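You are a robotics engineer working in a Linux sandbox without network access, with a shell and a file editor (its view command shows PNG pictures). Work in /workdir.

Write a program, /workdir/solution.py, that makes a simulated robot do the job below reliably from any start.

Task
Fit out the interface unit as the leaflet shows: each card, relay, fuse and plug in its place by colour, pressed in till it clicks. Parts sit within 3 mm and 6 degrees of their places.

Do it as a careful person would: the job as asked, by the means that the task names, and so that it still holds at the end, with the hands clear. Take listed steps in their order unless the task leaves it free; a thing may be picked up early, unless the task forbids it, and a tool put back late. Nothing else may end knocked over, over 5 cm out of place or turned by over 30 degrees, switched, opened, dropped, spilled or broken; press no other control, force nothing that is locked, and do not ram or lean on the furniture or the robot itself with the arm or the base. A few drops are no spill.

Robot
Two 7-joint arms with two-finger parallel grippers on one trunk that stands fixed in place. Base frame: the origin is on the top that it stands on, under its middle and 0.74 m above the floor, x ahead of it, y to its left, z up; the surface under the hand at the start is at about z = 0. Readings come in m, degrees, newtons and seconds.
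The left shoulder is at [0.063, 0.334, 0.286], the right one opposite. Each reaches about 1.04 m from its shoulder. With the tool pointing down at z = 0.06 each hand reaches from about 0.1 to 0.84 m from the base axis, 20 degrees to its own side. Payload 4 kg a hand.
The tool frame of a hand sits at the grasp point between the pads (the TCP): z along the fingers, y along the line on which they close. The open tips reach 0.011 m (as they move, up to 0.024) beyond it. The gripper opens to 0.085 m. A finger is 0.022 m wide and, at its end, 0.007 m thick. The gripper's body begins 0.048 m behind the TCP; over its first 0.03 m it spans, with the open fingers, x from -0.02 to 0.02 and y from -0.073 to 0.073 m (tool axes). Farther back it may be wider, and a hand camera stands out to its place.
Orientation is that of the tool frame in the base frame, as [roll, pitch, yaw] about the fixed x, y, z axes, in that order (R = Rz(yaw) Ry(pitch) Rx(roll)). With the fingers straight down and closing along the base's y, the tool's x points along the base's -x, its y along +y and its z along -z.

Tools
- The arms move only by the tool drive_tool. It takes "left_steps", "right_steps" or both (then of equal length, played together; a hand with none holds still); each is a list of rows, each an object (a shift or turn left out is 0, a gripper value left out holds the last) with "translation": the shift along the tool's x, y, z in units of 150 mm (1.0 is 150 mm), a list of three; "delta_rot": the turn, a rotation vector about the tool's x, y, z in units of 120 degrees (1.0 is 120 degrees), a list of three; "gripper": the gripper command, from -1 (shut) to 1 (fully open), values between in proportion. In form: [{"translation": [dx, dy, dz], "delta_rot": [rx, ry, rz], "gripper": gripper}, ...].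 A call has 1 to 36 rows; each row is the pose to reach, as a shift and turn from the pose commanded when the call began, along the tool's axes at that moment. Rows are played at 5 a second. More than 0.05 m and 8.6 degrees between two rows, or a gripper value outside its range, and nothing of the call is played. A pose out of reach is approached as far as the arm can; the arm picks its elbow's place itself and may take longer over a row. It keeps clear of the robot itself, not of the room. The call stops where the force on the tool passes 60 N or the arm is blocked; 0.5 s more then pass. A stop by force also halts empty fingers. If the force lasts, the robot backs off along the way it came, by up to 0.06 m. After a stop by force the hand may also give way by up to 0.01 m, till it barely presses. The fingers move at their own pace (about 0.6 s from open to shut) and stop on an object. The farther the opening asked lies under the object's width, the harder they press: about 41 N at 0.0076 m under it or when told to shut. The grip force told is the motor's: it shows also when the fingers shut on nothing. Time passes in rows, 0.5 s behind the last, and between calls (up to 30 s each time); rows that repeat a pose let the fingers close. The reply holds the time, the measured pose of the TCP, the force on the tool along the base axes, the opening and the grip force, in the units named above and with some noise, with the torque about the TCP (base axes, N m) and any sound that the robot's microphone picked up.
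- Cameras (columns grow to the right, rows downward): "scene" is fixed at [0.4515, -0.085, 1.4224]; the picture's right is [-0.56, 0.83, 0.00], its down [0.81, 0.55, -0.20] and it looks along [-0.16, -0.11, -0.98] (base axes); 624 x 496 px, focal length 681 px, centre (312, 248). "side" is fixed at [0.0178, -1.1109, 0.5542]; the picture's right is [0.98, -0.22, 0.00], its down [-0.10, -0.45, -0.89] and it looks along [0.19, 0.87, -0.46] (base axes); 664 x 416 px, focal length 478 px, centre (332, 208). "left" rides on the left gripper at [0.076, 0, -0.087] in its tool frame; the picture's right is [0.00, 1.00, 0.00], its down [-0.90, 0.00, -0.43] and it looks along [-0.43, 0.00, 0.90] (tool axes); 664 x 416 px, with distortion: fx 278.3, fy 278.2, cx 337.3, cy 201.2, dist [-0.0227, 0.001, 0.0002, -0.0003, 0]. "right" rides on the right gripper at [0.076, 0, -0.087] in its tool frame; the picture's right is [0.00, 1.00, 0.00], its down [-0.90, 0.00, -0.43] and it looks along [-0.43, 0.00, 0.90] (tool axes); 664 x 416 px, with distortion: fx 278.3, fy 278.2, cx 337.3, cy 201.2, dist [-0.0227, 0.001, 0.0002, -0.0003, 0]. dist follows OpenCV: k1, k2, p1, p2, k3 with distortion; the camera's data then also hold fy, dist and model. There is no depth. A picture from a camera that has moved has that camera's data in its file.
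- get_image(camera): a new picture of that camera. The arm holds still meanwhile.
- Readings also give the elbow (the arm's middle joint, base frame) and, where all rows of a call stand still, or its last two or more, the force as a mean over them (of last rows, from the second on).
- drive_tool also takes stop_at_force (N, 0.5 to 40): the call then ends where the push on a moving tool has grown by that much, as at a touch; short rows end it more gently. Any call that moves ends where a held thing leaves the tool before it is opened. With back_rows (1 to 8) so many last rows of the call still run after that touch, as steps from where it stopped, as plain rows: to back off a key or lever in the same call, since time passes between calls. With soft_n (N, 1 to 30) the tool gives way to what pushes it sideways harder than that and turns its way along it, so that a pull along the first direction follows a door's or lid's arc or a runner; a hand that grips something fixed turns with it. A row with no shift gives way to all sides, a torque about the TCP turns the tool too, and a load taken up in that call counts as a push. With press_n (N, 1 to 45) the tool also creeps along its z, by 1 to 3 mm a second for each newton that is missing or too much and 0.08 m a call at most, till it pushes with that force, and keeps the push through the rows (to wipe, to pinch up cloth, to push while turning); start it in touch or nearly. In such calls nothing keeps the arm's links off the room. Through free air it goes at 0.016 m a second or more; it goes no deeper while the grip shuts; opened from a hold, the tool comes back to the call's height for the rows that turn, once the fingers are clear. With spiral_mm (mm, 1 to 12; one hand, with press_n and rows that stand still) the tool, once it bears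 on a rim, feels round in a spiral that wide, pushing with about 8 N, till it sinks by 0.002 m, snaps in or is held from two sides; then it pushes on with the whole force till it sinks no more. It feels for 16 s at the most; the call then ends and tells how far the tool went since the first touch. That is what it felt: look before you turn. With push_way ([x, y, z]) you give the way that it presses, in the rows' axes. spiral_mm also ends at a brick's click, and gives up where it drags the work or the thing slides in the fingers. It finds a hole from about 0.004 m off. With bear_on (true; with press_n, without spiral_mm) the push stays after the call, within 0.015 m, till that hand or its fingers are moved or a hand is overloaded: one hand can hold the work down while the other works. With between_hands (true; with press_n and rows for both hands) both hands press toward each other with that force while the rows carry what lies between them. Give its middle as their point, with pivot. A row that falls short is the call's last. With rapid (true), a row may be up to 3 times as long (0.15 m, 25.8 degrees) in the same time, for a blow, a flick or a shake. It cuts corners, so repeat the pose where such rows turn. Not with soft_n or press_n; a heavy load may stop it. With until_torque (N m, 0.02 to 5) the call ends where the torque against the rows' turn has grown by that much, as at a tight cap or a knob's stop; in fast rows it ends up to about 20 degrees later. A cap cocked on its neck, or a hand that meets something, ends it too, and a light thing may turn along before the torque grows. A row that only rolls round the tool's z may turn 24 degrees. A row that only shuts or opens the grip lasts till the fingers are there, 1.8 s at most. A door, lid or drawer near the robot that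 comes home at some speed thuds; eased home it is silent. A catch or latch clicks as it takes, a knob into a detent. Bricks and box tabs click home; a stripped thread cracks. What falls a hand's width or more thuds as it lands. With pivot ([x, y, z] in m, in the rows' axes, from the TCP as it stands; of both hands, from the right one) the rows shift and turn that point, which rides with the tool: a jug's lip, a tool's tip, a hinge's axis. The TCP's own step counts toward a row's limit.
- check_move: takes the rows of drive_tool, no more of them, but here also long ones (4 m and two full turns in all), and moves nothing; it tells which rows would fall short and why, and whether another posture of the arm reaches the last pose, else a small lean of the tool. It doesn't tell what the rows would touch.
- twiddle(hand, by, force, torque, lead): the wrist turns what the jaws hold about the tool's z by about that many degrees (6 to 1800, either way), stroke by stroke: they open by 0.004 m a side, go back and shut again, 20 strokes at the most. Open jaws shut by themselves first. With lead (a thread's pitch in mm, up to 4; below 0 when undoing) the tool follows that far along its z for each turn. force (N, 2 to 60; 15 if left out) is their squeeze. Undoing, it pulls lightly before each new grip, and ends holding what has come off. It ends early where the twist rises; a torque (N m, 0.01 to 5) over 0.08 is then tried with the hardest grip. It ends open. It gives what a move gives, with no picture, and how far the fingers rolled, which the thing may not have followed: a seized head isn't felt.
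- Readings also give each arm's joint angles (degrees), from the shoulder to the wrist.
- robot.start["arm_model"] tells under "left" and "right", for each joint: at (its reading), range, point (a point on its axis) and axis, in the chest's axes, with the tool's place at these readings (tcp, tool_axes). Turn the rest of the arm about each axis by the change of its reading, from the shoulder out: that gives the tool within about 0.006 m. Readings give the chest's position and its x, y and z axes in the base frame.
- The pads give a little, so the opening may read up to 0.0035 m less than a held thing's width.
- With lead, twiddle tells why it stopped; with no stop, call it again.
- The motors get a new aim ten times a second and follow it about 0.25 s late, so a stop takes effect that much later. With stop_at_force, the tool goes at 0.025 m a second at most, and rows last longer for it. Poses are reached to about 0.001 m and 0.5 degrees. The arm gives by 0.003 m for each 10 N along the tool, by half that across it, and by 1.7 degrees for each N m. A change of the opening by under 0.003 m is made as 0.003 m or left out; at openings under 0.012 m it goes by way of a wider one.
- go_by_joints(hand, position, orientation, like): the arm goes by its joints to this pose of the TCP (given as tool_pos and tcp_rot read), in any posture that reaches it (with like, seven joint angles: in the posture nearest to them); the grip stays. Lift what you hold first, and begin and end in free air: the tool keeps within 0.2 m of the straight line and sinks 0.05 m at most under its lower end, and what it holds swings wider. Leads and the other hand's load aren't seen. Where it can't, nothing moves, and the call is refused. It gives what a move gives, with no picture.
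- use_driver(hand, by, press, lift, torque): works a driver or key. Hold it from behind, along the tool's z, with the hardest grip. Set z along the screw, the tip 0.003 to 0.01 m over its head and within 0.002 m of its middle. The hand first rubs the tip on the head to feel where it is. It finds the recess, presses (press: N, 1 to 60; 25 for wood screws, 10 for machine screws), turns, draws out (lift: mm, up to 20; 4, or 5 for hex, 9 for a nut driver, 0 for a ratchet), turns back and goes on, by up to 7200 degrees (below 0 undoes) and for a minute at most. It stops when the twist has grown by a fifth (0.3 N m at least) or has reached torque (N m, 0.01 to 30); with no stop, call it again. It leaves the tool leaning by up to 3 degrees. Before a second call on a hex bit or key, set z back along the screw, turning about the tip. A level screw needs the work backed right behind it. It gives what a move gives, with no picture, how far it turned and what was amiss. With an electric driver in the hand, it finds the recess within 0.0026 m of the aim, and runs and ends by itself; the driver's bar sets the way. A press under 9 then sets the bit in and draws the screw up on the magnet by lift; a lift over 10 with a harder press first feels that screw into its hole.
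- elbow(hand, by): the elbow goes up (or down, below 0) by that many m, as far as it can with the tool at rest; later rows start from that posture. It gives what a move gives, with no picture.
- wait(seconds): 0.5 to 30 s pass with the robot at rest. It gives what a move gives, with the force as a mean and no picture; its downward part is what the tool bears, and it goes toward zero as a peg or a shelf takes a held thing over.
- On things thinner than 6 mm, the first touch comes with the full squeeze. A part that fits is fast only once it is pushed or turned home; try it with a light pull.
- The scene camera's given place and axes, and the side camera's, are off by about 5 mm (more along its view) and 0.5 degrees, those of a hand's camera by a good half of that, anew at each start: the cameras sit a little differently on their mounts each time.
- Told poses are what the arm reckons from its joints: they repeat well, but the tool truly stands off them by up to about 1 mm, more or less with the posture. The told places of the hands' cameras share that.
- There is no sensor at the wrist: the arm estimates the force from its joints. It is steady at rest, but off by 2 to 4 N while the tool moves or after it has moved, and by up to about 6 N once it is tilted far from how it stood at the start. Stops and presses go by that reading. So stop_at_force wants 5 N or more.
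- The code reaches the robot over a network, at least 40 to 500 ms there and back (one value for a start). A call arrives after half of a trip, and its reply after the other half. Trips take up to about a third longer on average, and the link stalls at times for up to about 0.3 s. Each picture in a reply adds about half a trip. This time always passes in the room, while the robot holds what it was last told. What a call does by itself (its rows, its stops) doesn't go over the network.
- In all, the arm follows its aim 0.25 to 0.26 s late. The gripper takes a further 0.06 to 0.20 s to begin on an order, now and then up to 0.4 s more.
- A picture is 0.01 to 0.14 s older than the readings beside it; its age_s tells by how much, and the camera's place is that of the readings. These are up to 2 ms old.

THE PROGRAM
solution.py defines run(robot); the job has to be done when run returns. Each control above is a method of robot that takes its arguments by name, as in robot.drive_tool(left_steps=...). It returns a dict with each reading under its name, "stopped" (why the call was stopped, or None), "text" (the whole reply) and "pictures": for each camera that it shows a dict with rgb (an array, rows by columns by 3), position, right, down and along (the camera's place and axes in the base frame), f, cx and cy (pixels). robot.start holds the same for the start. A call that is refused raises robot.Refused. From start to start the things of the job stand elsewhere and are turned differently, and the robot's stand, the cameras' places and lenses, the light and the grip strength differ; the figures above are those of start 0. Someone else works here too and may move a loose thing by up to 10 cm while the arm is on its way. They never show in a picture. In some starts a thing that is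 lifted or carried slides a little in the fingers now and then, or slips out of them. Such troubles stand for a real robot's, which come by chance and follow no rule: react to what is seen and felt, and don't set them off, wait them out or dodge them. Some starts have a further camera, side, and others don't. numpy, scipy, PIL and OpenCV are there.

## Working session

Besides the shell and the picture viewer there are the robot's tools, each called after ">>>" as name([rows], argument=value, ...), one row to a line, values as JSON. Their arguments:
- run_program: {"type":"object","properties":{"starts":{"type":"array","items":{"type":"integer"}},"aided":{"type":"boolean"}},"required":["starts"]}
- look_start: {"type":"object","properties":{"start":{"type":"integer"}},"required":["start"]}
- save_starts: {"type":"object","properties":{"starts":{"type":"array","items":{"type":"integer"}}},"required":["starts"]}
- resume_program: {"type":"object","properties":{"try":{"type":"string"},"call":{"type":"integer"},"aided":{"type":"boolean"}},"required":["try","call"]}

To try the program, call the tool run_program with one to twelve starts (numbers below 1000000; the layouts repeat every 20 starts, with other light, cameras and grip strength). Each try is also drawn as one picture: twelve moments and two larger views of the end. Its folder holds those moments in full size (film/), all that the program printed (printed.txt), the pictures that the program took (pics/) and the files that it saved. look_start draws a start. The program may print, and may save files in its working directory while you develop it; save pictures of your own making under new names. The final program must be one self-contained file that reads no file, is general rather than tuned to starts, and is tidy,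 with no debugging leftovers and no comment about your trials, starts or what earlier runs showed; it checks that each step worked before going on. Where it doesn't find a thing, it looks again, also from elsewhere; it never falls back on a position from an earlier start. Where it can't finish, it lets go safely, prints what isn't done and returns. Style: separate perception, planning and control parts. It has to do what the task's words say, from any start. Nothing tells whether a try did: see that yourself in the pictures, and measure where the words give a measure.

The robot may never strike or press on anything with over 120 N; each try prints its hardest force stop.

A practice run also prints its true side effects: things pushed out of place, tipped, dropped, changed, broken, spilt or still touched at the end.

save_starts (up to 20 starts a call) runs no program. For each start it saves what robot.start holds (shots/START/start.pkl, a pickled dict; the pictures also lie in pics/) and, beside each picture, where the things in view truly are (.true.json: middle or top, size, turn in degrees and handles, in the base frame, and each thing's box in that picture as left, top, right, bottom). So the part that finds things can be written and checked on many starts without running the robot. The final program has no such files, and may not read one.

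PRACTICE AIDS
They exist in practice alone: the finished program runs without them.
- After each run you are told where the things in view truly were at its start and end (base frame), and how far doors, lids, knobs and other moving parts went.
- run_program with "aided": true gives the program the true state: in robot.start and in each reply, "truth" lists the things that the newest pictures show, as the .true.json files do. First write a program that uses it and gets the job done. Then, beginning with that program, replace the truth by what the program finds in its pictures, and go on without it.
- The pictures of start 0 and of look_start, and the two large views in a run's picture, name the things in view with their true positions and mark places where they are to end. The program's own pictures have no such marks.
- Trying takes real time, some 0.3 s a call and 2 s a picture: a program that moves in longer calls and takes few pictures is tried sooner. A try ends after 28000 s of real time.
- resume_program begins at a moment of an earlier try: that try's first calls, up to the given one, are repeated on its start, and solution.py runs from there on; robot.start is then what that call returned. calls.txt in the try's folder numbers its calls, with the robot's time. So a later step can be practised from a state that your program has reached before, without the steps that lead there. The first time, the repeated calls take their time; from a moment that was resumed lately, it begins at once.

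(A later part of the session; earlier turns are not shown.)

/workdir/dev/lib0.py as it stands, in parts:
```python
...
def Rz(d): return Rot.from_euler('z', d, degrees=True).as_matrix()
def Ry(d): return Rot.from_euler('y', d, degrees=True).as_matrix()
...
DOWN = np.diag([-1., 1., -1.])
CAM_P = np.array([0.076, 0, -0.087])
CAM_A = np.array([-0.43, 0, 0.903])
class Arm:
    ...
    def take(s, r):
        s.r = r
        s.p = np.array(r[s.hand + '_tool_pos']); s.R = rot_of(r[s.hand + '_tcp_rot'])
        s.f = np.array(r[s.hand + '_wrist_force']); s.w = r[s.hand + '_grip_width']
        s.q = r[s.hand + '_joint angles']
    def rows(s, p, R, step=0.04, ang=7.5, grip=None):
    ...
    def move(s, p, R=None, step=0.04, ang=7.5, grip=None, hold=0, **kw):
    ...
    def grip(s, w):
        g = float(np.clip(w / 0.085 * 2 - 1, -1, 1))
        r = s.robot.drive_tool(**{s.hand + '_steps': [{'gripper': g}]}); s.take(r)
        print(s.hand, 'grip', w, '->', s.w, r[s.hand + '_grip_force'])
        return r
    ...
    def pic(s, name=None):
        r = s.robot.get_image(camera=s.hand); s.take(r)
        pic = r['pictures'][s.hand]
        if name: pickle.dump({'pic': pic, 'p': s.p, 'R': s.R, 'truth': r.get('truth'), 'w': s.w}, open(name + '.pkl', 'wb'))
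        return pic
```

>>> run_program(starts=[2], aided=true)

```text
start 2: the program ran to its end; ended at 45 s after 28 calls; force stops 0; side effects: none; picture: runs/004_start2/film.png
truly, at the start (base frame, m): red plug-in card middle [0.258, 0.354, 0.067], turned -96.0 degrees; white plug-in card middle [0.25, 0.275, 0.067], turned -96.0 degrees; yellow plug-in card middle [0.267, 0.434, 0.067], turned -96.0 degrees; green plug-in card middle [0.254, 0.314, 0.067], turned -96.0 degrees; blue plug-in card middle [0.262, 0.394, 0.067], turned -96.0 degrees; orange relay middle [0.332, -0.299, 0.03], turned -90.0 degrees; purple relay middle [0.332, -0.207, 0.03], turned -90.0 degrees; purple relay middle [0.332, -0.253, 0.03], turned -90.0 degrees; orange relay middle [0.428, -0.26, 0.011], turned 60.0 degrees; pink fuse middle [0.205, -0.428, 0.005], turned 40.0 degrees; teal fuse middle [0.203, -0.238, 0.005], turned 1.0 degrees; green terminal plug middle [0.268, -0.207, 0.022], turned -90.0 degrees; green terminal plug middle [0.14, -0.247, 0.008], turned 10.0 degrees; leaflet middle [0.569, -0.119, 0.133], turned -90.0 degrees; relay holder middle [0.3, -0.276, 0.008], turned -90.0 degrees; card holder middle [0.258, 0.356, 0.02], turned -96.0 degrees
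truly, at the end (base frame, m): red plug-in card middle [0.258, 0.354, 0.067], turned -96.0 degrees; white plug-in card middle [0.25, 0.275, 0.067], turned -96.0 degrees; yellow plug-in card middle [0.267, 0.434, 0.067], turned -96.0 degrees; green plug-in card middle [0.254, 0.314, 0.067], turned -96.0 degrees; blue plug-in card middle [0.262, 0.394, 0.067], turned -96.0 degrees; orange relay middle [0.332, -0.299, 0.03], turned -90.0 degrees; purple relay middle [0.332, -0.207, 0.03], turned -90.0 degrees; purple relay middle [0.332, -0.253, 0.03], turned -90.0 degrees; orange relay middle [0.428, -0.26, 0.011], turned 60.0 degrees; pink fuse middle [0.205, -0.428, 0.005], turned 40.0 degrees; teal fuse middle [0.203, -0.238, 0.005], turned 1.0 degrees; green terminal plug middle [0.268, -0.207, 0.022], turned -90.0 degrees; green terminal plug middle [0.14, -0.247, 0.008], turned 10.0 degrees; relay holder middle [0.3, -0.276, 0.008], turned -90.0 degrees; card holder middle [0.258, 0.356, 0.02], turned -96.0 degrees; leaflet middle [0.569, -0.119, 0.133], turned -90.0 degrees
_joint angles: [-39.5, 27.1, -73.1, 81.1, 25.8, 90.2, 148.5]
right_elbow: [0.197, -0.456, 0.6631]
left joints allow a turn about the tool's z of: [0.0, -350.0]
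chest position: [0.0001, -0.0001, 0.2857]
chest axes: [[1.0, 0.0, 0.0], [0.0, 1.0, 0.0], [0.0, 0.0, 1.0]]
dict_keys(['stopped', 'text', 'clock', 'left_tool_pos', 'left_tcp_rot', 'left_wrist_force', 'left_moment', 'left_grip_width', 'left_grip_force', 'left_joint angles', 'left_elbow', 'right_tool_pos', 'right_tcp_rot', 'right_wrist_force', 'right_moment', 'right_grip_width', 'right_grip_force', 'right_joint angles', 'right_elbow', "left joints allow a turn about the tool's z of", 'chest position', 'chest axes', 'truth', 'pictures'])
right move [ 0.35 -0.25  0.36] err [0.2 0.2 0. ] rot 0.42 F [ 0.1  0.  -0.8] w 0.0852 stop None [] t 4.4
right move [ 0.5618 -0.229   0.2395] err [-0.5  0.5 -0.9] rot 0.61 F [-0.7 -0.7 -1.4] w 0.0852 stop None [] t 7.7
right move [ 0.5618 -0.009   0.2395] err [-0.4  1.  -0.3] rot 0.22 F [0.7 0.6 0.3] w 0.0852 stop None [] t 10.2
right move [ 0.4792 -0.009   0.1261] err [ 0.4 -0.6  0.3] rot 0.2 F [ 0.5  0.5 -0.8] w 0.0852 stop None [] t 12.3
right move [ 0.4792 -0.229   0.1261] err [ 0.1  0.2 -0.2] rot 0.2 F [-1.  -0.3 -1.7] w 0.0852 stop None [] t 15.0
right move [ 0.35 -0.2   0.3 ] err [ 0.9 -0.5  0.4] rot 0.3 F [ 1.   1.5 -0.7] w 0.0852 stop None [] t 17.8
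right move [ 0.3226 -0.06    0.1114] err [-0.1 -0.9  0.2] rot 0.25 F [-1.4 -0.6 -1.3] w 0.0852 stop None [] t 20.5
right move [ 0.29   -0.06    0.1136] err [ 0.5  0.7 -0.8] rot 0.32 F [-1.7  0.9 -1.8] w 0.0852 stop None [] t 23.2
right move [ 0.29   -0.26    0.1136] err [ 0.1  0.  -0.2] rot 0.45 F [-0.3  3.   0.1] w 0.0852 stop None [] t 25.9
right move [ 0.2901 -0.26    0.2134] err [-0.1 -0.2  0.1] rot 0.17 F [ 0.2 -0.5 -1.3] w 0.0852 stop None [] t 27.8
right move [ 0.4309 -0.26    0.0765] err [-1.   0.5 -0.9] rot 0.98 F [-0.9 -0.8 -2. ] w 0.0852 stop None [] t 30.4
right move [ 0.4299 -0.2595  0.1756] err [-0.1 -1.1  0.3] rot 0.5 F [-0.7 -0.5 -2. ] w 0.0852 stop None [] t 33.0
right move [ 0.1929 -0.24    0.0765] err [55.9 -4.6 23.7] rot 0.22 F [ 0.  -0.3 -1.2] w 0.0852 stop None [] t 35.0
right move [ 0.35 -0.3   0.3 ] err [ 0.3 -0.8 -0.4] rot 0.22 F [-0.4  0.1 -4.5] w 0.0852 stop None [] t 39.5
left move [0.25   0.35   0.2136] err [ 0.1  0.  -0.5] rot 0.2 F [ 0.2 -0.4  1.4] w 0.0852 stop None [] t 42.0
left move [0.29   0.1    0.2036] err [-0.1 -1.2 -2.1] rot 0.63 F [-0.4 -0.4 -0.2] w 0.0852 stop None [] t 44.7
```

```bash
cd /workdir; ls runs/004_start2 runs/004_start2/pics | head -60; cat > dev/mont.py <<'EOF'
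import sys, pickle, numpy as np, cv2
from PIL import Image
def load(f):
    if f.endswith('.pkl'): return pickle.load(open(f,'rb'))['pic']['rgb']
    return np.array(Image.open(f).convert('RGB'))
# usage: mont.py out cols scale crop(x0,y0,x1,y1|-) rot files...
out, cols, sc, crop, rot = sys.argv[1], int(sys.argv[2]), float(sys.argv[3]), sys.argv[4], int(sys.argv[5])
ims=[]
for f in sys.argv[6:]:
    im=load(f)
    if crop!='-':
        x0,y0,x1,y1=map(int,crop.split(',')); im=im[y0:y1,x0:x1]
    if rot: im=im[::-1,::-1]
    im=cv2.resize(np.ascontiguousarray(im),None,fx=sc,fy=sc,interpolation=cv2.INTER_CUBIC if sc>1 else cv2.INTER_AREA)
    cv2.putText(im,f.split('/')[-1][:-4],(4,14),0,0.5,(255,255,0),1)
    ims.append(im)
H=max(i.shape[0] for i in ims); W=max(i.shape[1] for i in ims)
ims=[np.pad(i,((0,H-i.shape[0]),(0,W-i.shape[1]),(0,0))) for i in ims]
while len(ims)%cols: ims.append(ims[0]*0)
Image.fromarray(np.vstack([np.hstack(ims[i:i+cols]) for i in range(0,len(ims),cols)])).save(out)
EOF
python3 dev/mont.py view/a.png 2 2 110,0,560,330 1 runs/004_start2/leaf{1,0,2,3}.pkl
```

```text
runs/004_start2:
cage.pkl
calls.txt
cards.pkl
film
film.png
fuse.pkl
hold.pkl
leaf0.pkl
leaf1.pkl
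leaf2.pkl
leaf3.pkl
pics
printed.txt
relay.pkl
sock0.pkl
sock1.pkl
solution.py

runs/004_start2/pics:
000_left.json
000_left.png
000_right.json
000_right.png
000_scene.json
000_scene.png
000_side.json
000_side.png
005_right.json
005_right.png
007_right.json
007_right.png
009_right.json
009_right.png
012_right.json
012_right.png
016_right.json
016_right.png
018_right.json
018_right.png
021_right.json
021_right.png
024_right.json
024_right.png
028_right.json
028_right.png
032_left.json
032_left.png
035_left.json
035_left.png
```

View /workdir/view/a.png

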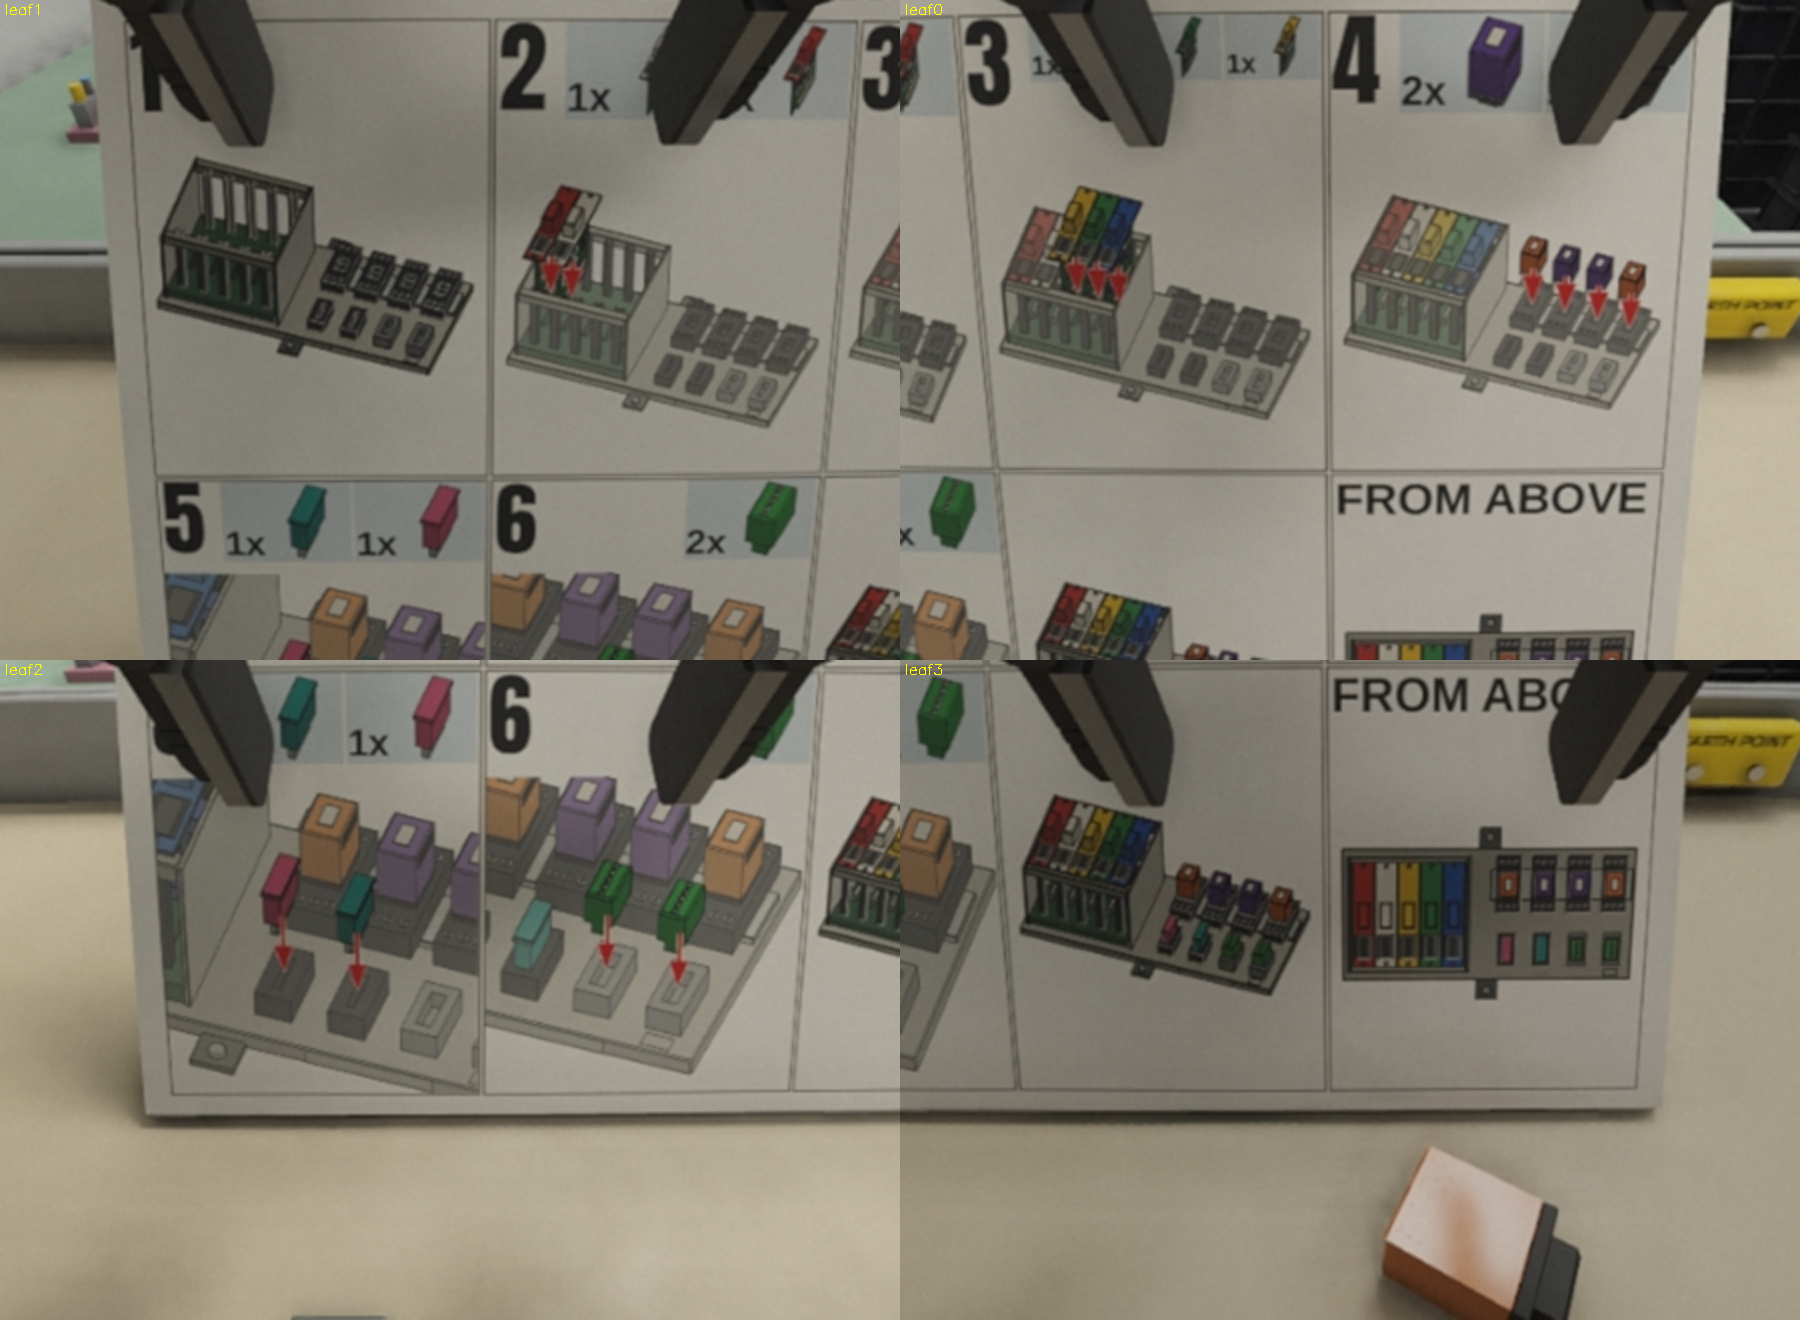

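```bash
cd /workdir; python3 dev/mont.py view/a.png 2 2.2 130,60,550,330 1 runs/004_start2/{sock0,sock1,hold,fuse,cards,cage}.pkl
```

```text
(no output)
```

View /workdir/view/a.png

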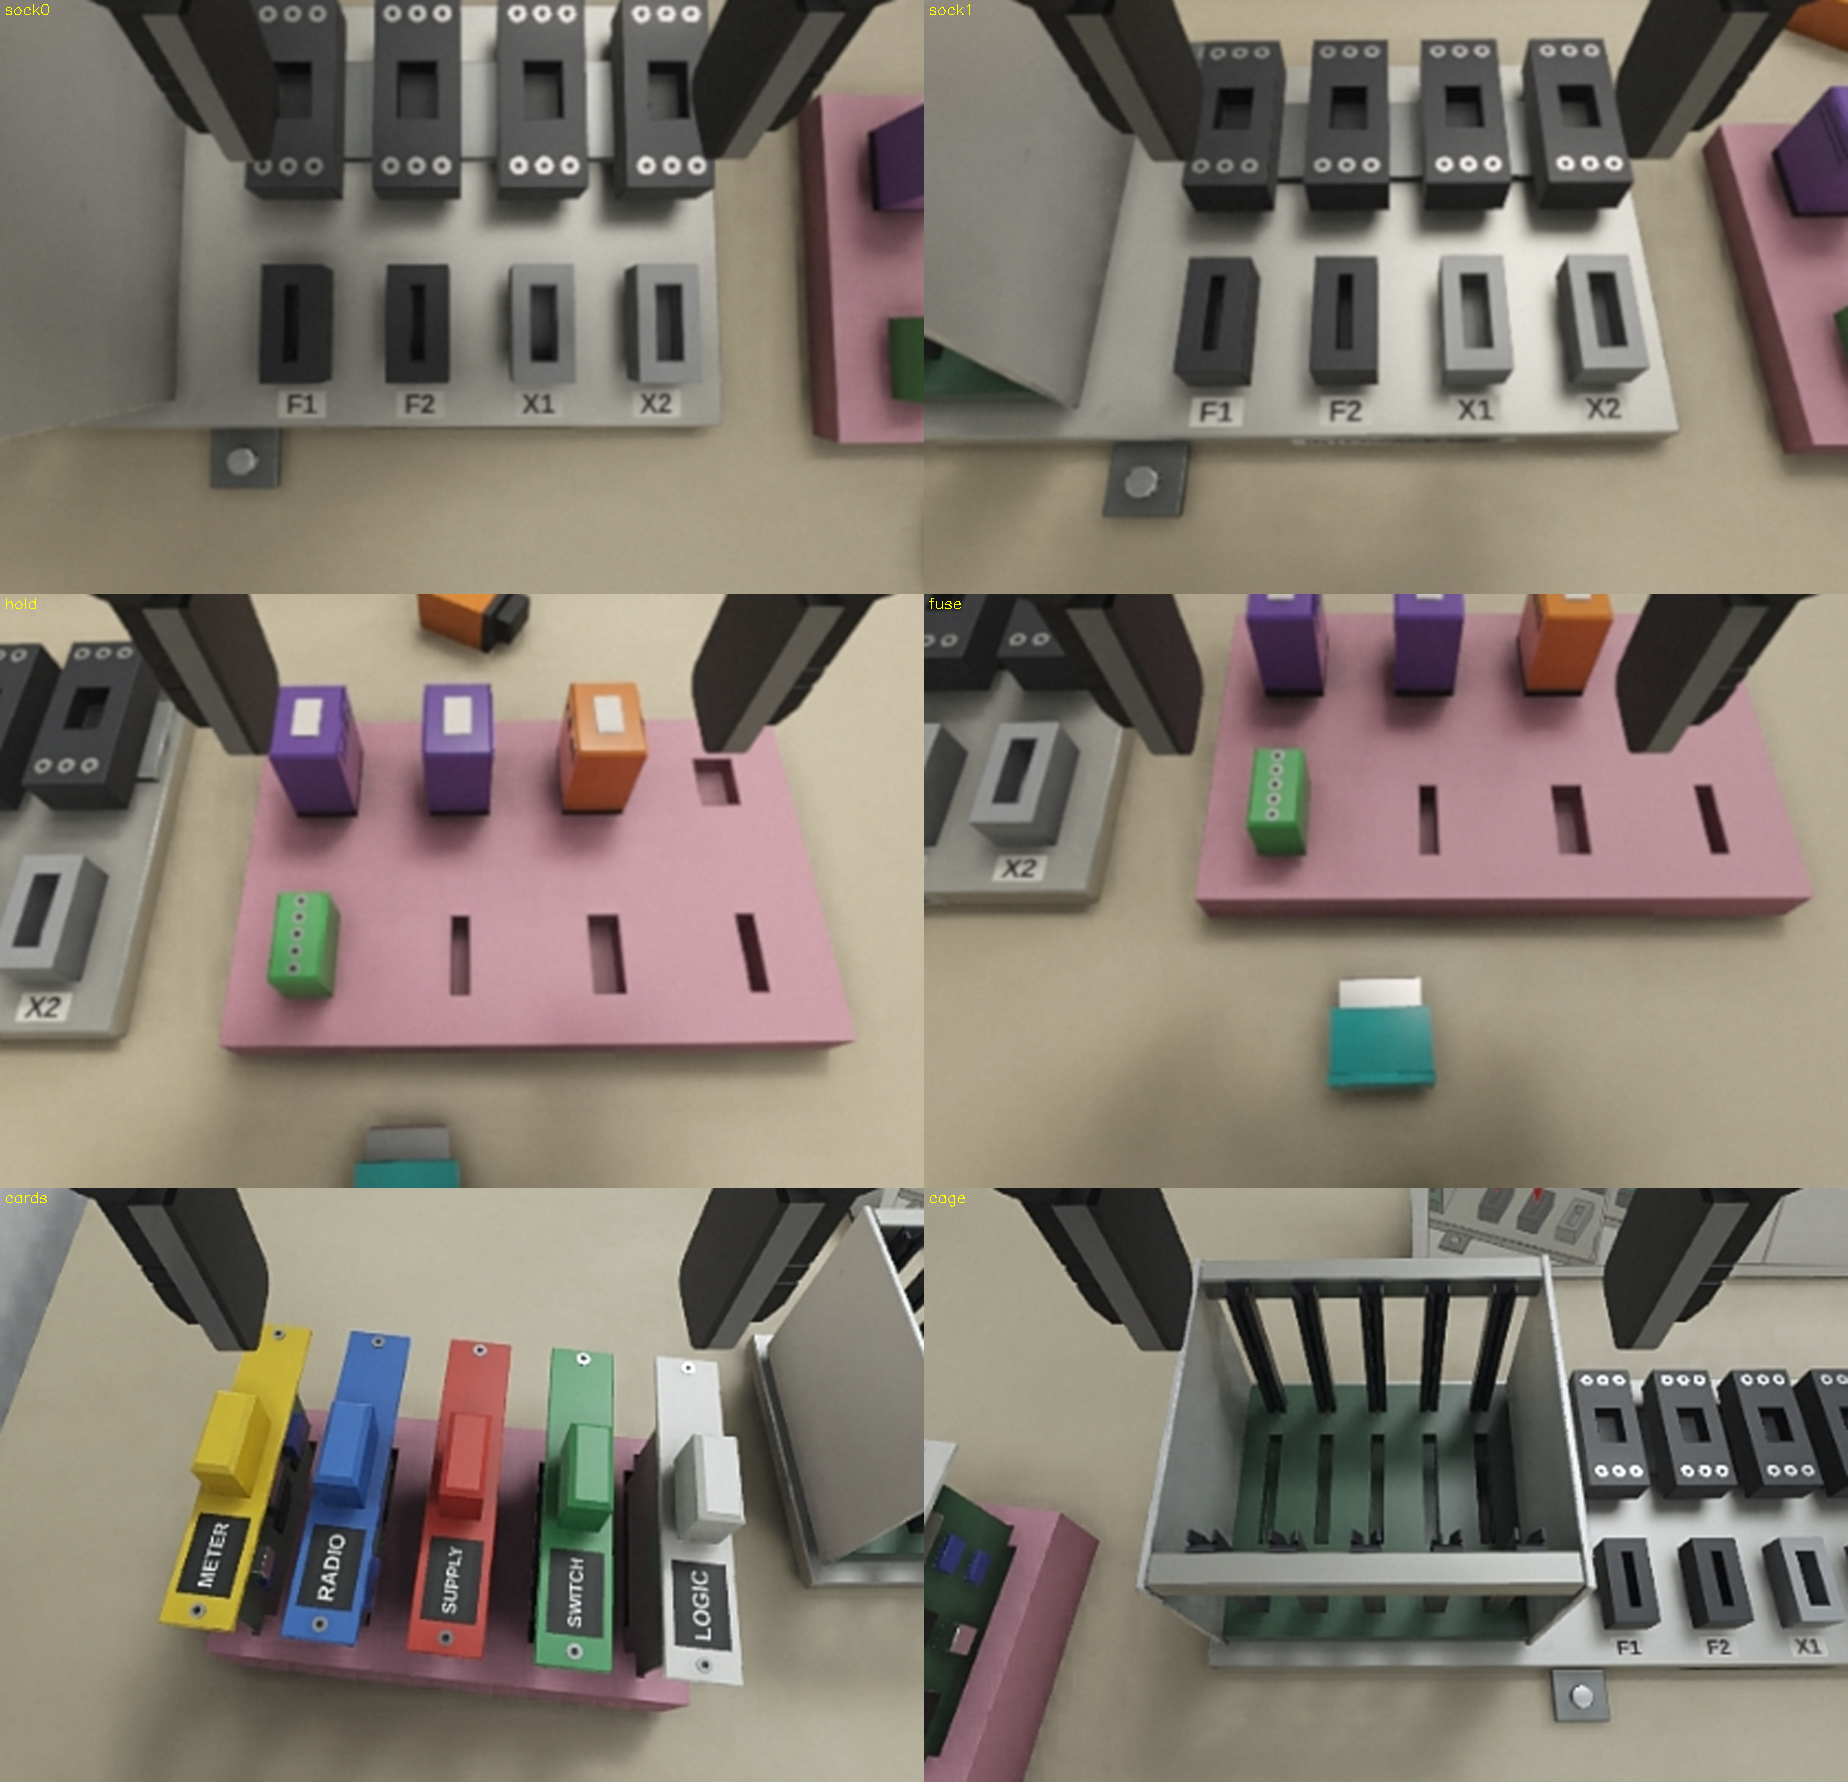

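```bash
cd /workdir; cat > dev/exp2.py <<'EOF'
def go(a, p, R, like=None):
    kw = {} if like is None else {'like': like}
    try:
        r = a.robot.go_by_joints(hand=a.hand, position=list(map(float, p)), orientation=list(Rot.from_matrix(R).as_euler('xyz', degrees=True)), **kw)
    except a.robot.Refused as e:
        print('refused', e); return None
    a.take(r); print(a.hand, 'go', np.round(p, 3), np.round((a.p - p) * 1000, 1), a.q, r['stopped'], r['clock']); return r
def view(a, target, dist, R, name):
    p = np.asarray(target) - R @ (CAM_A * dist + CAM_P)
    a.move(a.p * [1, 1, 0] + [0, 0, max(a.p[2], 0.28)])
    if go(a, p * [1, 1, 0] + [0, 0, max(p[2], 0.28)], R):
        a.move(p, R, hold=3); a.pic(name)
def run(robot):
    L, R = Arm(robot, 'left'), Arm(robot, 'right')
    L.move([0.35, 0.55, 0.35], Rz(60) @ DOWN)
    r = robot.check_move(right_steps=R.rows([0.193, -0.24, 0.0765], DOWN, 0.1)); print({k: v for k, v in r.items() if k != 'truth'})
    r = robot.check_move(right_steps=R.rows([0.3, -0.24, 0.0765], DOWN, 0.1)); print(r['text'])
    r = robot.check_move(right_steps=R.rows([0.1, -0.0, 0.03], DOWN, 0.1)); print(r['text'])
    k = 0
    for tgt, dist, yaw, tilt in [((0.3, -0.06, 0.03), 0.2, 0, 0), ((0.3, -0.06, 0.03), 0.2, 90, 0), ((0.3, -0.06, 0.03), 0.2, 180, 0), ((0.3, -0.06, 0.03), 0.25, -90, 10),
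                                 ((0.3, -0.06, 0.03), 0.19, 180, 25), ((0.3, -0.06, 0.03), 0.2, 0, -25), ((0.3, -0.06, 0.03), 0.2, 90, -25),
                                 ((0.3, 0.1, 0.11), 0.17, 0, 25), ((0.3, 0.1, 0.11), 0.17, 180, 0), ((0.3, 0.1, 0.11), 0.17, 90, 0), ((0.3, 0.1, 0.11), 0.17, -90, 0), ((0.3, 0.1, 0.09), 0.19, 0, -25), ((0.3, 0.0, 0.05), 0.33, 0, 10)]:
        view(R, tgt, dist, Rz(yaw) @ Ry(tilt) @ DOWN, f'u{k}'); k += 1
    # the gripper, seen by the other hand
    R.move([0.35, -0.1, 0.3])
    go(R, np.array([0.35, -0.05, 0.25]), Rz(180) @ DOWN)
    T = Rz(-90) @ Ry(-64.5) @ DOWN
    p = np.array([0.35, -0.05, 0.31]) - T @ (CAM_A * 0.3 + CAM_P)
    go(L, p, T)
    def snap(n):
        L.pic(n); d = pickle.load(open(n + '.pkl', 'rb')); d['other'] = (R.p, R.R, R.w); pickle.dump(d, open(n + '.pkl', 'wb'))
    snap('g0')
    go(R, np.array([0.35, -0.05, 0.25]), Rz(90) @ DOWN)
    snap('g1')
    for i, w in enumerate([0.05, 0.028, 0.011, 0.0]):
        R.grip(w); snap(f'g{i+2}'); R.pic(f'f{i}')
EOF
cat dev/lib0.py dev/exp2.py > solution.py
```

```text
(no output)
```

>>> run_program(starts=[2])

```text
start 2: the program ran to its end; ended at 183 s after 74 calls; force stops 0; side effects: none; picture: runs/005_start2/film.png
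truly, at the start (base frame, m): red plug-in card middle [0.258, 0.354, 0.067], turned -96.0 degrees; white plug-in card middle [0.25, 0.275, 0.067], turned -96.0 degrees; yellow plug-in card middle [0.267, 0.434, 0.067], turned -96.0 degrees; green plug-in card middle [0.254, 0.314, 0.067], turned -96.0 degrees; blue plug-in card middle [0.262, 0.394, 0.067], turned -96.0 degrees; orange relay middle [0.332, -0.299, 0.03], turned -90.0 degrees; purple relay middle [0.332, -0.207, 0.03], turned -90.0 degrees; purple relay middle [0.332, -0.253, 0.03], turned -90.0 degrees; orange relay middle [0.428, -0.26, 0.011], turned 60.0 degrees; pink fuse middle [0.205, -0.428, 0.005], turned 40.0 degrees; teal fuse middle [0.203, -0.238, 0.005], turned 1.0 degrees; green terminal plug middle [0.268, -0.207, 0.022], turned -90.0 degrees; green terminal plug middle [0.14, -0.247, 0.008], turned 10.0 degrees; leaflet middle [0.569, -0.119, 0.133], turned -90.0 degrees; relay holder middle [0.3, -0.276, 0.008], turned -90.0 degrees; card holder middle [0.258, 0.356, 0.02], turned -96.0 degrees
truly, at the end (base frame, m): red plug-in card middle [0.258, 0.354, 0.067], turned -96.0 degrees; white plug-in card middle [0.25, 0.275, 0.067], turned -96.0 degrees; yellow plug-in card middle [0.267, 0.434, 0.067], turned -96.0 degrees; green plug-in card middle [0.254, 0.314, 0.067], turned -96.0 degrees; blue plug-in card middle [0.262, 0.394, 0.067], turned -96.0 degrees; orange relay middle [0.332, -0.299, 0.03], turned -90.0 degrees; purple relay middle [0.332, -0.207, 0.03], turned -90.0 degrees; purple relay middle [0.332, -0.253, 0.03], turned -90.0 degrees; orange relay middle [0.428, -0.26, 0.011], turned 60.0 degrees; pink fuse middle [0.205, -0.428, 0.005], turned 40.0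 degrees; teal fuse middle [0.203, -0.238, 0.005], turned 1.0 degrees; green terminal plug middle [0.268, -0.207, 0.022], turned -90.0 degrees; green terminal plug middle [0.14, -0.247, 0.008], turned 10.0 degrees; leaflet middle [0.569, -0.119, 0.133], turned -90.0 degrees; relay holder middle [0.3, -0.276, 0.008], turned -90.0 degrees; card holder middle [0.258, 0.356, 0.02], turned -96.0 degrees
52 stop None [] t 79.0
right move [ 0.2997 -0.1075  0.28  ] err [ 0.1 -1.8  0.9] rot 0.28 F [ 0.3  0.3 -2.2] w 0.0852 stop None [] t 81.3
right go [0.331 0.1   0.28 ] [-0.2 -0.1  0.2] [31.3, 46.1, -38.5, 55.5, 4.7, 97.6, 116.8] None 93.0
right move [0.3307 0.1    0.1691] err [-0.1  0.6 -0.3] rot 0.38 F [1.5 0.3 0.1] w 0.0852 stop None [] t 95.0
right move [0.3306 0.1006 0.28  ] err [0.  0.  0.7] rot 0.14 F [ 0.9 -2.   0.7] w 0.0852 stop None [] t 97.1
right go [0.297 0.1   0.28 ] [-0.2 -0.6 -0.2] [82.2, 28.2, 34.7, 78.5, -15.9, 78.3, -47.3] None 106.5
right move [0.2971 0.1    0.1765] err [0.2 1.1 0.4] rot 0.14 F [-2.  -0.8 -0.6] w 0.0852 stop None [] t 108.5
right move [0.2973 0.1011 0.28  ] err [ 0.1 -0.7 -0.1] rot 0.14 F [ 0.7  0.7 -2.2] w 0.0852 stop None [] t 110.4
right go [0.3   0.103 0.28 ] [-0.2  0.   0. ] [91.9, 33.3, 54.7, 77.9, -27.0, 82.3, -128.4] None 115.4
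right move [0.3    0.1029 0.1765] err [0.2 0.  0.3] rot 0.14 F [ 0.8 -3.  -1. ] w 0.0852 stop None [] t 117.5
right move [0.3002 0.1029 0.28  ] err [-0.5  0.3  0.1] rot 0.14 F [ 0.6  0.4 -2.1] w 0.0852 stop None [] t 119.4
right go [0.3   0.097 0.28 ] [ 0.4 -0.1 -0.1] [37.4, 31.3, -39.7, 76.7, 19.8, 79.0, 13.4] None 127.5
right move [0.3    0.0971 0.1765] err [-1.   0.5  0.2] rot 0.14 F [-0.1 -0.6 -1.1] w 0.0852 stop None [] t 129.5
right move [0.299  0.0976 0.28  ] err [0.1 0.  0.5] rot 0.22 F [ 0.3  1.  -1.2] w 0.0852 stop None [] t 131.4
right go [0.259 0.1   0.28 ] [ 0.  -0.3  0. ] [60.6, 23.0, -28.9, 91.4, 38.0, 71.6, 79.0] None 135.8
right move [0.2591 0.1    0.1642] err [0.  0.4 0.2] rot 0.14 F [ 1.7 -1.1 -1.2] w 0.0852 stop None [] t 137.8
right move [0.2591 0.1004 0.28  ] err [-0.4 -0.6  0.4] rot 0.48 F [-0.2 -1.1 -1.8] w 0.0852 stop None [] t 139.8
right go [0.272 0.    0.28 ] [0.1 0.4 0.4] [26.8, 21.1, -34.2, 90.4, 3.2, 77.1, 119.4] None 142.8
right move [0.2717 0.     0.2692] err [-0.5 -1.  -0.2] rot 0.21 F [-0.8 -0.6  0.9] w 0.0852 stop None [] t 144.4
right move [ 0.35 -0.1   0.3 ] err [ 1.2  0.4 -0.7] rot 0.21 F [-0.5 -0.7 -1.8] w 0.0852 stop None [] t 146.7
right go [ 0.35 -0.05  0.25] [0.2 0.2 0.4] [79.3, 19.8, 47.9, 99.4, -15.7, 67.9, -27.1] None 156.1
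left go [0.35  0.139 0.341] [ 0.4  0.4 -0.6] [-14.7, 11.3, 2.8, 124.2, -60.4, 83.6, -42.2] None 167.8
right go [ 0.35 -0.05  0.25] [ 0.  -0.2 -0.5] [91.8, 26.6, 69.8, 100.1, -26.3, 71.8, -105.2] None 173.3
right grip 0.05 -> 0.0499 0.1
right grip 0.028 -> 0.0281 0.1
right grip 0.011 -> 0.0113 0.0
right grip 0.0 -> 0.0 28.4
```

```bash
cd /workdir; head -c 2500 runs/005_start2/printed.txt; python3 dev/mont.py view/a.png 3 1 - 0 runs/005_start2/g{0,1,2,3,4,5}.pkl runs/005_start2/f{1,2,3}.pkl
```

```text
left move [0.35 0.55 0.35] err [ 1.  -0.7  0.5] rot 0.3 F [ 0.7 -0.5  1.3] w 0.0852 stop None [] t 3.7
{'stopped': None, 'text': 'right hand would fall short: row 4 (row 4: joint 4 at its end (1 is at the shoulder); short by 0.054 m and 0.0 degrees; no clear posture reaches the last pose from here; it does with the tool turned by [-15.0, 0.0, 0.0] degrees about the base axes)', 'right hand would fall short': 'row 4 (row 4: joint 4 at its end (1 is at the shoulder); short by 0.054 m and 0.0 degrees; no clear posture reaches the last pose from here; it does with the tool turned by [-15.0, 0.0, 0.0] degrees about the base axes)', 'pictures': {}}
every row is in reach
right hand would fall short: row 6 (row 6: the arm would meet the robot's body; short by 0.009 m and 0.0 degrees; no clear posture reaches the last pose from here; it does with the tool turned by [-15.0, 0.0, 0.0] degrees about the base axes)
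right move [ 0.4626 -0.2857  0.3588] err [ 0.   0.  -0.1] rot 0.0 F [ 0.1 -0.3  0.4] w 0.0852 stop None [] t 5.6
right go [ 0.29 -0.06  0.28] [0.1 0.3 0.3] [0.4, 17.8, -63.1, 101.1, 16.8, 71.5, 112.2] None 8.4
right move [ 0.29   -0.06    0.1236] err [-0.4  0.1 -0.5] rot 0.14 F [1.8 0.7 0.4] w 0.0852 stop None [] t 10.6
right move [ 0.2896 -0.0599  0.28  ] err [-0.5 -0.6  0.4] rot 0.22 F [ 0.   0.9 -1.3] w 0.0852 stop None [] t 12.8
right go [ 0.3  -0.07  0.28] [ 0.1 -0.2  0. ] [-77.2, -42.2, -77.2, 101.3, -40.9, 90.0, -85.8] None 23.7
right move [ 0.3    -0.07    0.1236] err [-0.2 -0.1 -0.1] rot 0.0 F [-0.8 -0.9 -0.6] w 0.0852 stop None [] t 25.9
right move [ 0.2998 -0.0701  0.28  ] err [-0.3 -0.2  0.4] rot 0.1 F [-0.5  0.4 -0.4] w 0.0852 stop None [] t 28.0
right go [ 0.31 -0.06  0.28] [0.1 0.5 0.3] [2.5, 18.5, -58.2, 99.0, 16.3, 71.7, -64.6] None 32.6
right move [ 0.31   -0.06    0.1236] err [ 0.4  0.  -0.3] rot 0.14 F [ 0.5 -0.2 -0.9] w 0.0852 stop None [] t 34.8
right move [ 0.3104 -0.06    0.28  ] err [-0.2 -0.7  0.1] rot 0.14 F [-0.5  0.9 -0.9] w 0.0852 stop None [] t 37.1
right go [ 0.3   -0.053  0.28 ] [ 0.2 -0.  -0.3] [-19.4, 25.5, -85.7, 105.7, 23.4, 64.6, 17.5] None 42.2
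right move [ 0.3    -0.0531  0.1721] err [-0.3  0.4 -0. ] rot 0.24 F [ 1.1 -0.7  0.4] w 0.0852 stop None [] t 44.2
right move [ 0.2997 -0.0527  0.28  ] err [-0.5  0.1  0.5] rot 0.14 F [ 0.2 -1.2  0.2] w 0.0852 stop None [] t 46.1
right go [ 0.269 -0.06   0.28 ] [-0.   0.3 -0.1] [-35.6, -30.8, -75.1, 115.9, -16.4, 53.7, -34.7] None 49.7
right move [ 0.2694 -0.06    0.1091] err [ 0
```

View /workdir/view/a.png

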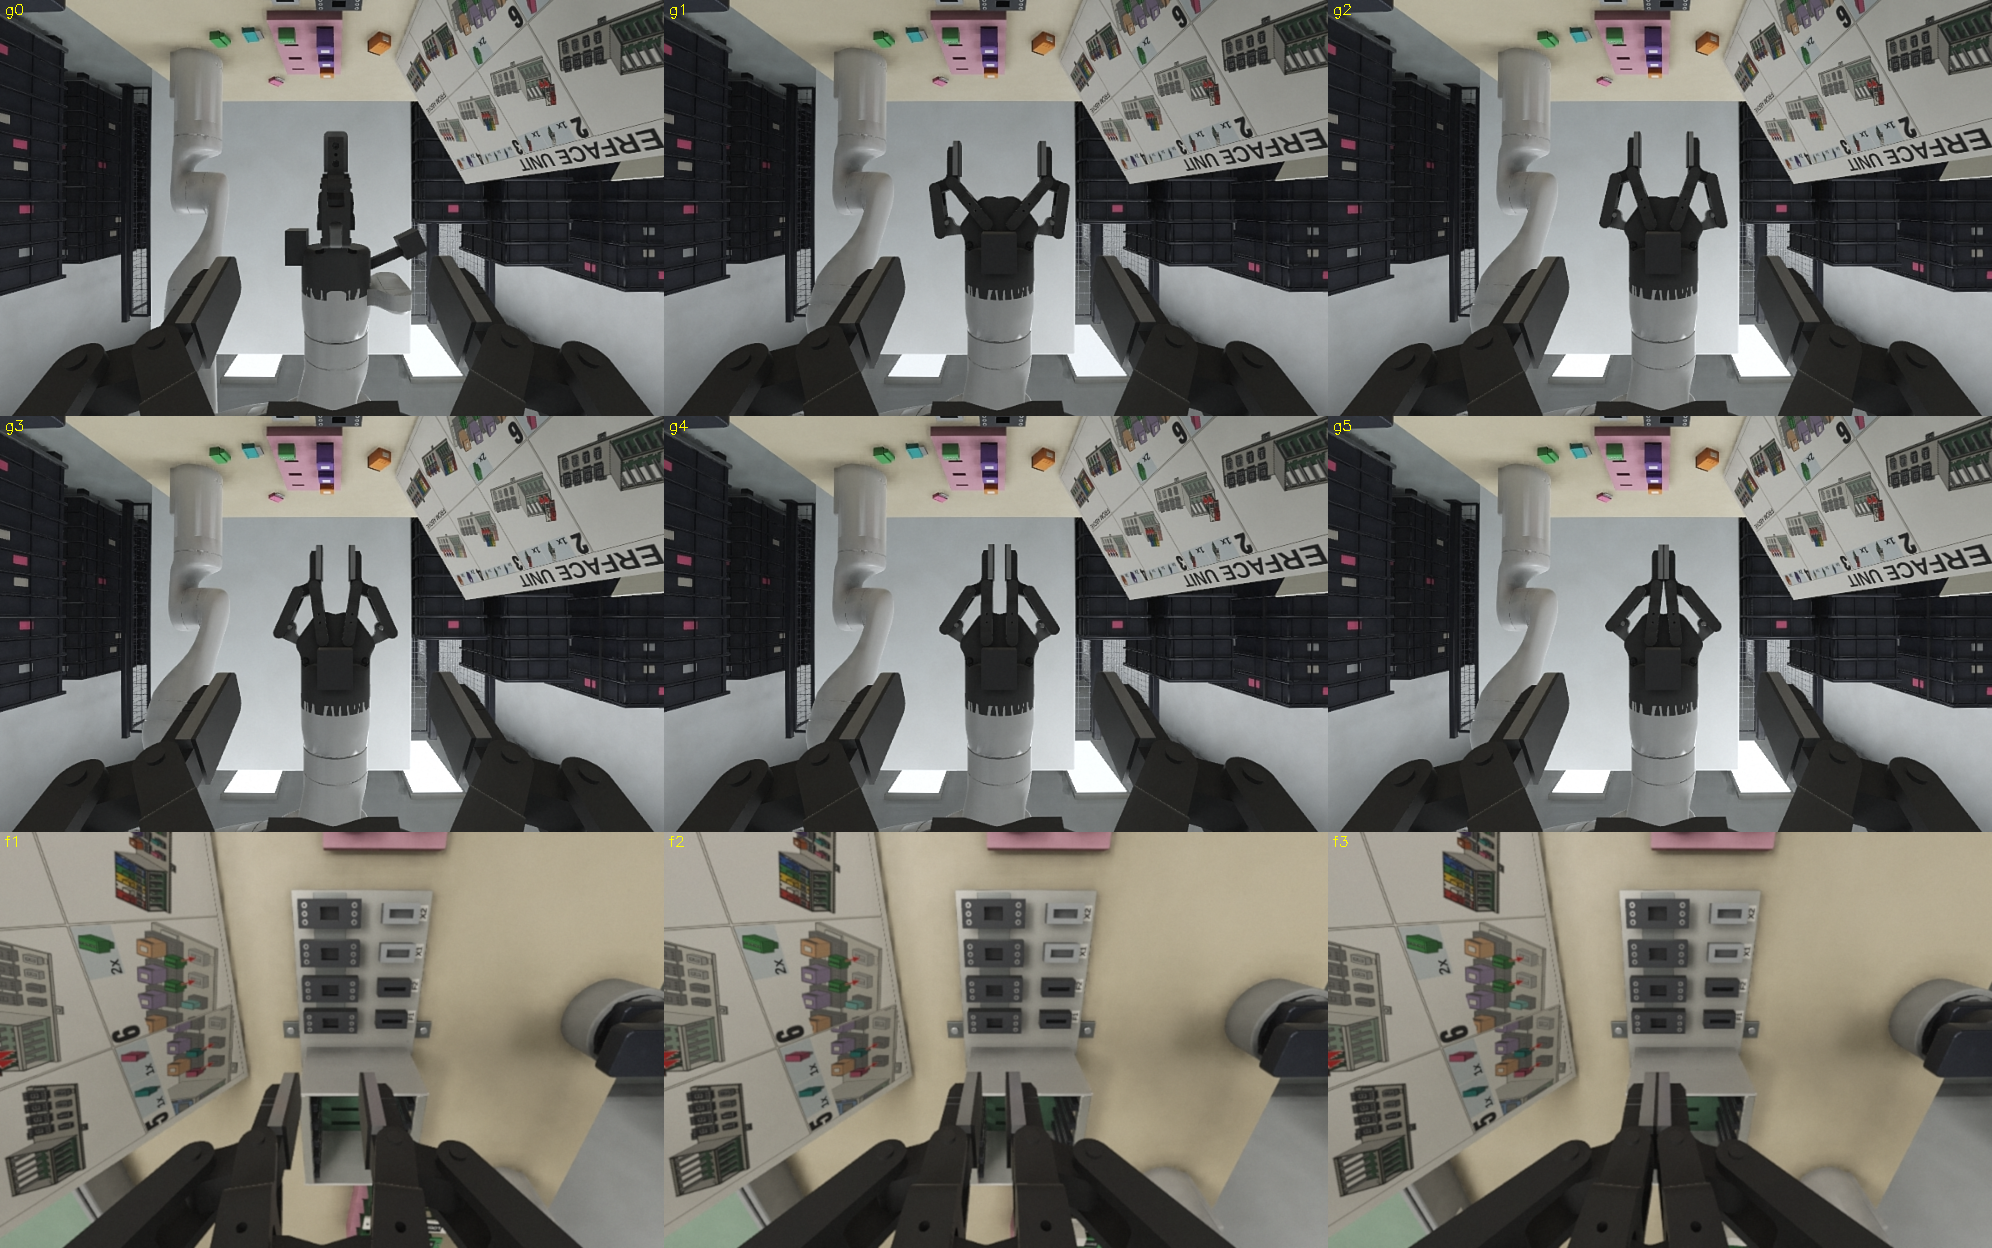

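```bash
cd /workdir; cat > dev/cam.py <<'EOF'
import numpy as np, cv2, pickle
from PIL import Image
class Cam:
    def __init__(s, pic):
        s.rgb=pic['rgb']; s.p=np.array(pic['position'],float)
        M=np.array([pic['right'],pic['down'],pic['along']],float).T
        u,_,v=np.linalg.svd(M); s.R=u@v
        s.fx=pic['f']; s.fy=pic.get('fy',pic['f']); s.cx=pic['cx']; s.cy=pic['cy']; s.d=np.array(pic.get('dist',[0]*5),float)
    def proj(s,P):
        c=(np.asarray(P,float)-s.p)@s.R
        x=c[...,0]/c[...,2]; y=c[...,1]/c[...,2]; r2=x*x+y*y
        k1,k2,p1,p2,k3=s.d; g=1+r2*(k1+r2*(k2+r2*k3))
        return np.stack([s.fx*(x*g+2*p1*x*y+p2*(r2+2*x*x))+s.cx, s.fy*(y*g+p1*(r2+2*y*y)+2*p2*x*y)+s.cy],-1)
    def ray(s,uv):
        uv=np.asarray(uv,float).reshape(-1,1,2)
        n=cv2.undistortPoints(uv,np.array([[s.fx,0,s.cx],[0,s.fy,s.cy],[0,0,1]]),s.d).reshape(-1,2)
        return np.c_[n,np.ones(len(n))]@s.R.T
    def onz(s,uv,z):
        d=s.ray(uv); return s.p+d*((z-s.p[2])/d[:,2])[:,None]
def ortho(cam,o,ex,ey,xr,yr,res,grid=10,gain=1.0,off=0.5):
    xs=np.arange(xr[0],xr[1],res); ys=np.arange(yr[0],yr[1],res)
    X,Y=np.meshgrid(xs,ys)
    P=np.asarray(o)+X[...,None]*np.asarray(ex)/1000+Y[...,None]*np.asarray(ey)/1000
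    uv=(cam.proj(P)-off).astype(np.float32)
    im=cv2.remap(cam.rgb,uv[...,0],uv[...,1],cv2.INTER_CUBIC)
    im=(255*(im/255.)**(1/gain)).astype(np.uint8)
    if grid:
        ov=im.copy()
        for x in np.arange(np.ceil(xr[0]/grid)*grid,xr[1],grid):
            c=int(round((x-xr[0])/res)); cv2.line(ov,(c,0),(c,im.shape[0]),(0,255,255),1)
        for y in np.arange(np.ceil(yr[0]/grid)*grid,yr[1],grid):
            c=int(round((y-yr[0])/res)); cv2.line(ov,(0,c),(im.shape[1],c),(0,255,255),1)
        im=cv2.addWeighted(im,0.75,ov,0.25,0)
        k=max(1,int(np.ceil(32*res/grid)))
        for x in np.arange(np.ceil(xr[0]/grid/k)*grid*k,xr[1],grid*k):
            cv2.putText(im,'%g'%x,(int(round((x-xr[0])/res))-8,10),0,0.38,(255,255,0),1)
        for y in np.arange(np.ceil(yr[0]/grid/k)*grid*k,yr[1],grid*k):
            cv2.putText(im,'%g'%y,(0,int(round((y-yr[0])/res))+4),0,0.38,(255,255,0),1)
    return im
def L(f): return pickle.load(open(f,'rb'))
def save(f,ims,cols=None):
    cols=cols or len(ims)
    H=max(i.shape[0] for i in ims); W=max(i.shape[1] for i in ims)
    ims=[np.pad(i,((0,H-i.shape[0]),(0,W-i.shape[1]),(0,0))) for i in ims]
    while len(ims)%cols: ims.append(ims[0]*0)
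    Image.fromarray(np.vstack([np.hstack(ims[i:i+cols]) for i in range(0,len(ims),cols)])).save(f)
EOF
cd dev; python3 -c "
from cam import *
ims=[]
for n,ax in [('g0',0),('g1',1),('g3',1)]:
    d=L(f'../runs/005_start2/{n}.pkl'); c=Cam(d['pic']); p,R,w=d['other']
    ims.append(ortho(c,p,R[:,ax],R[:,2],(-90,110) if ax==0 else (-100,100),(-230,40),0.36,gain=1.8))
save('../view/a.png',ims)
"
```

```text
(no output)
```

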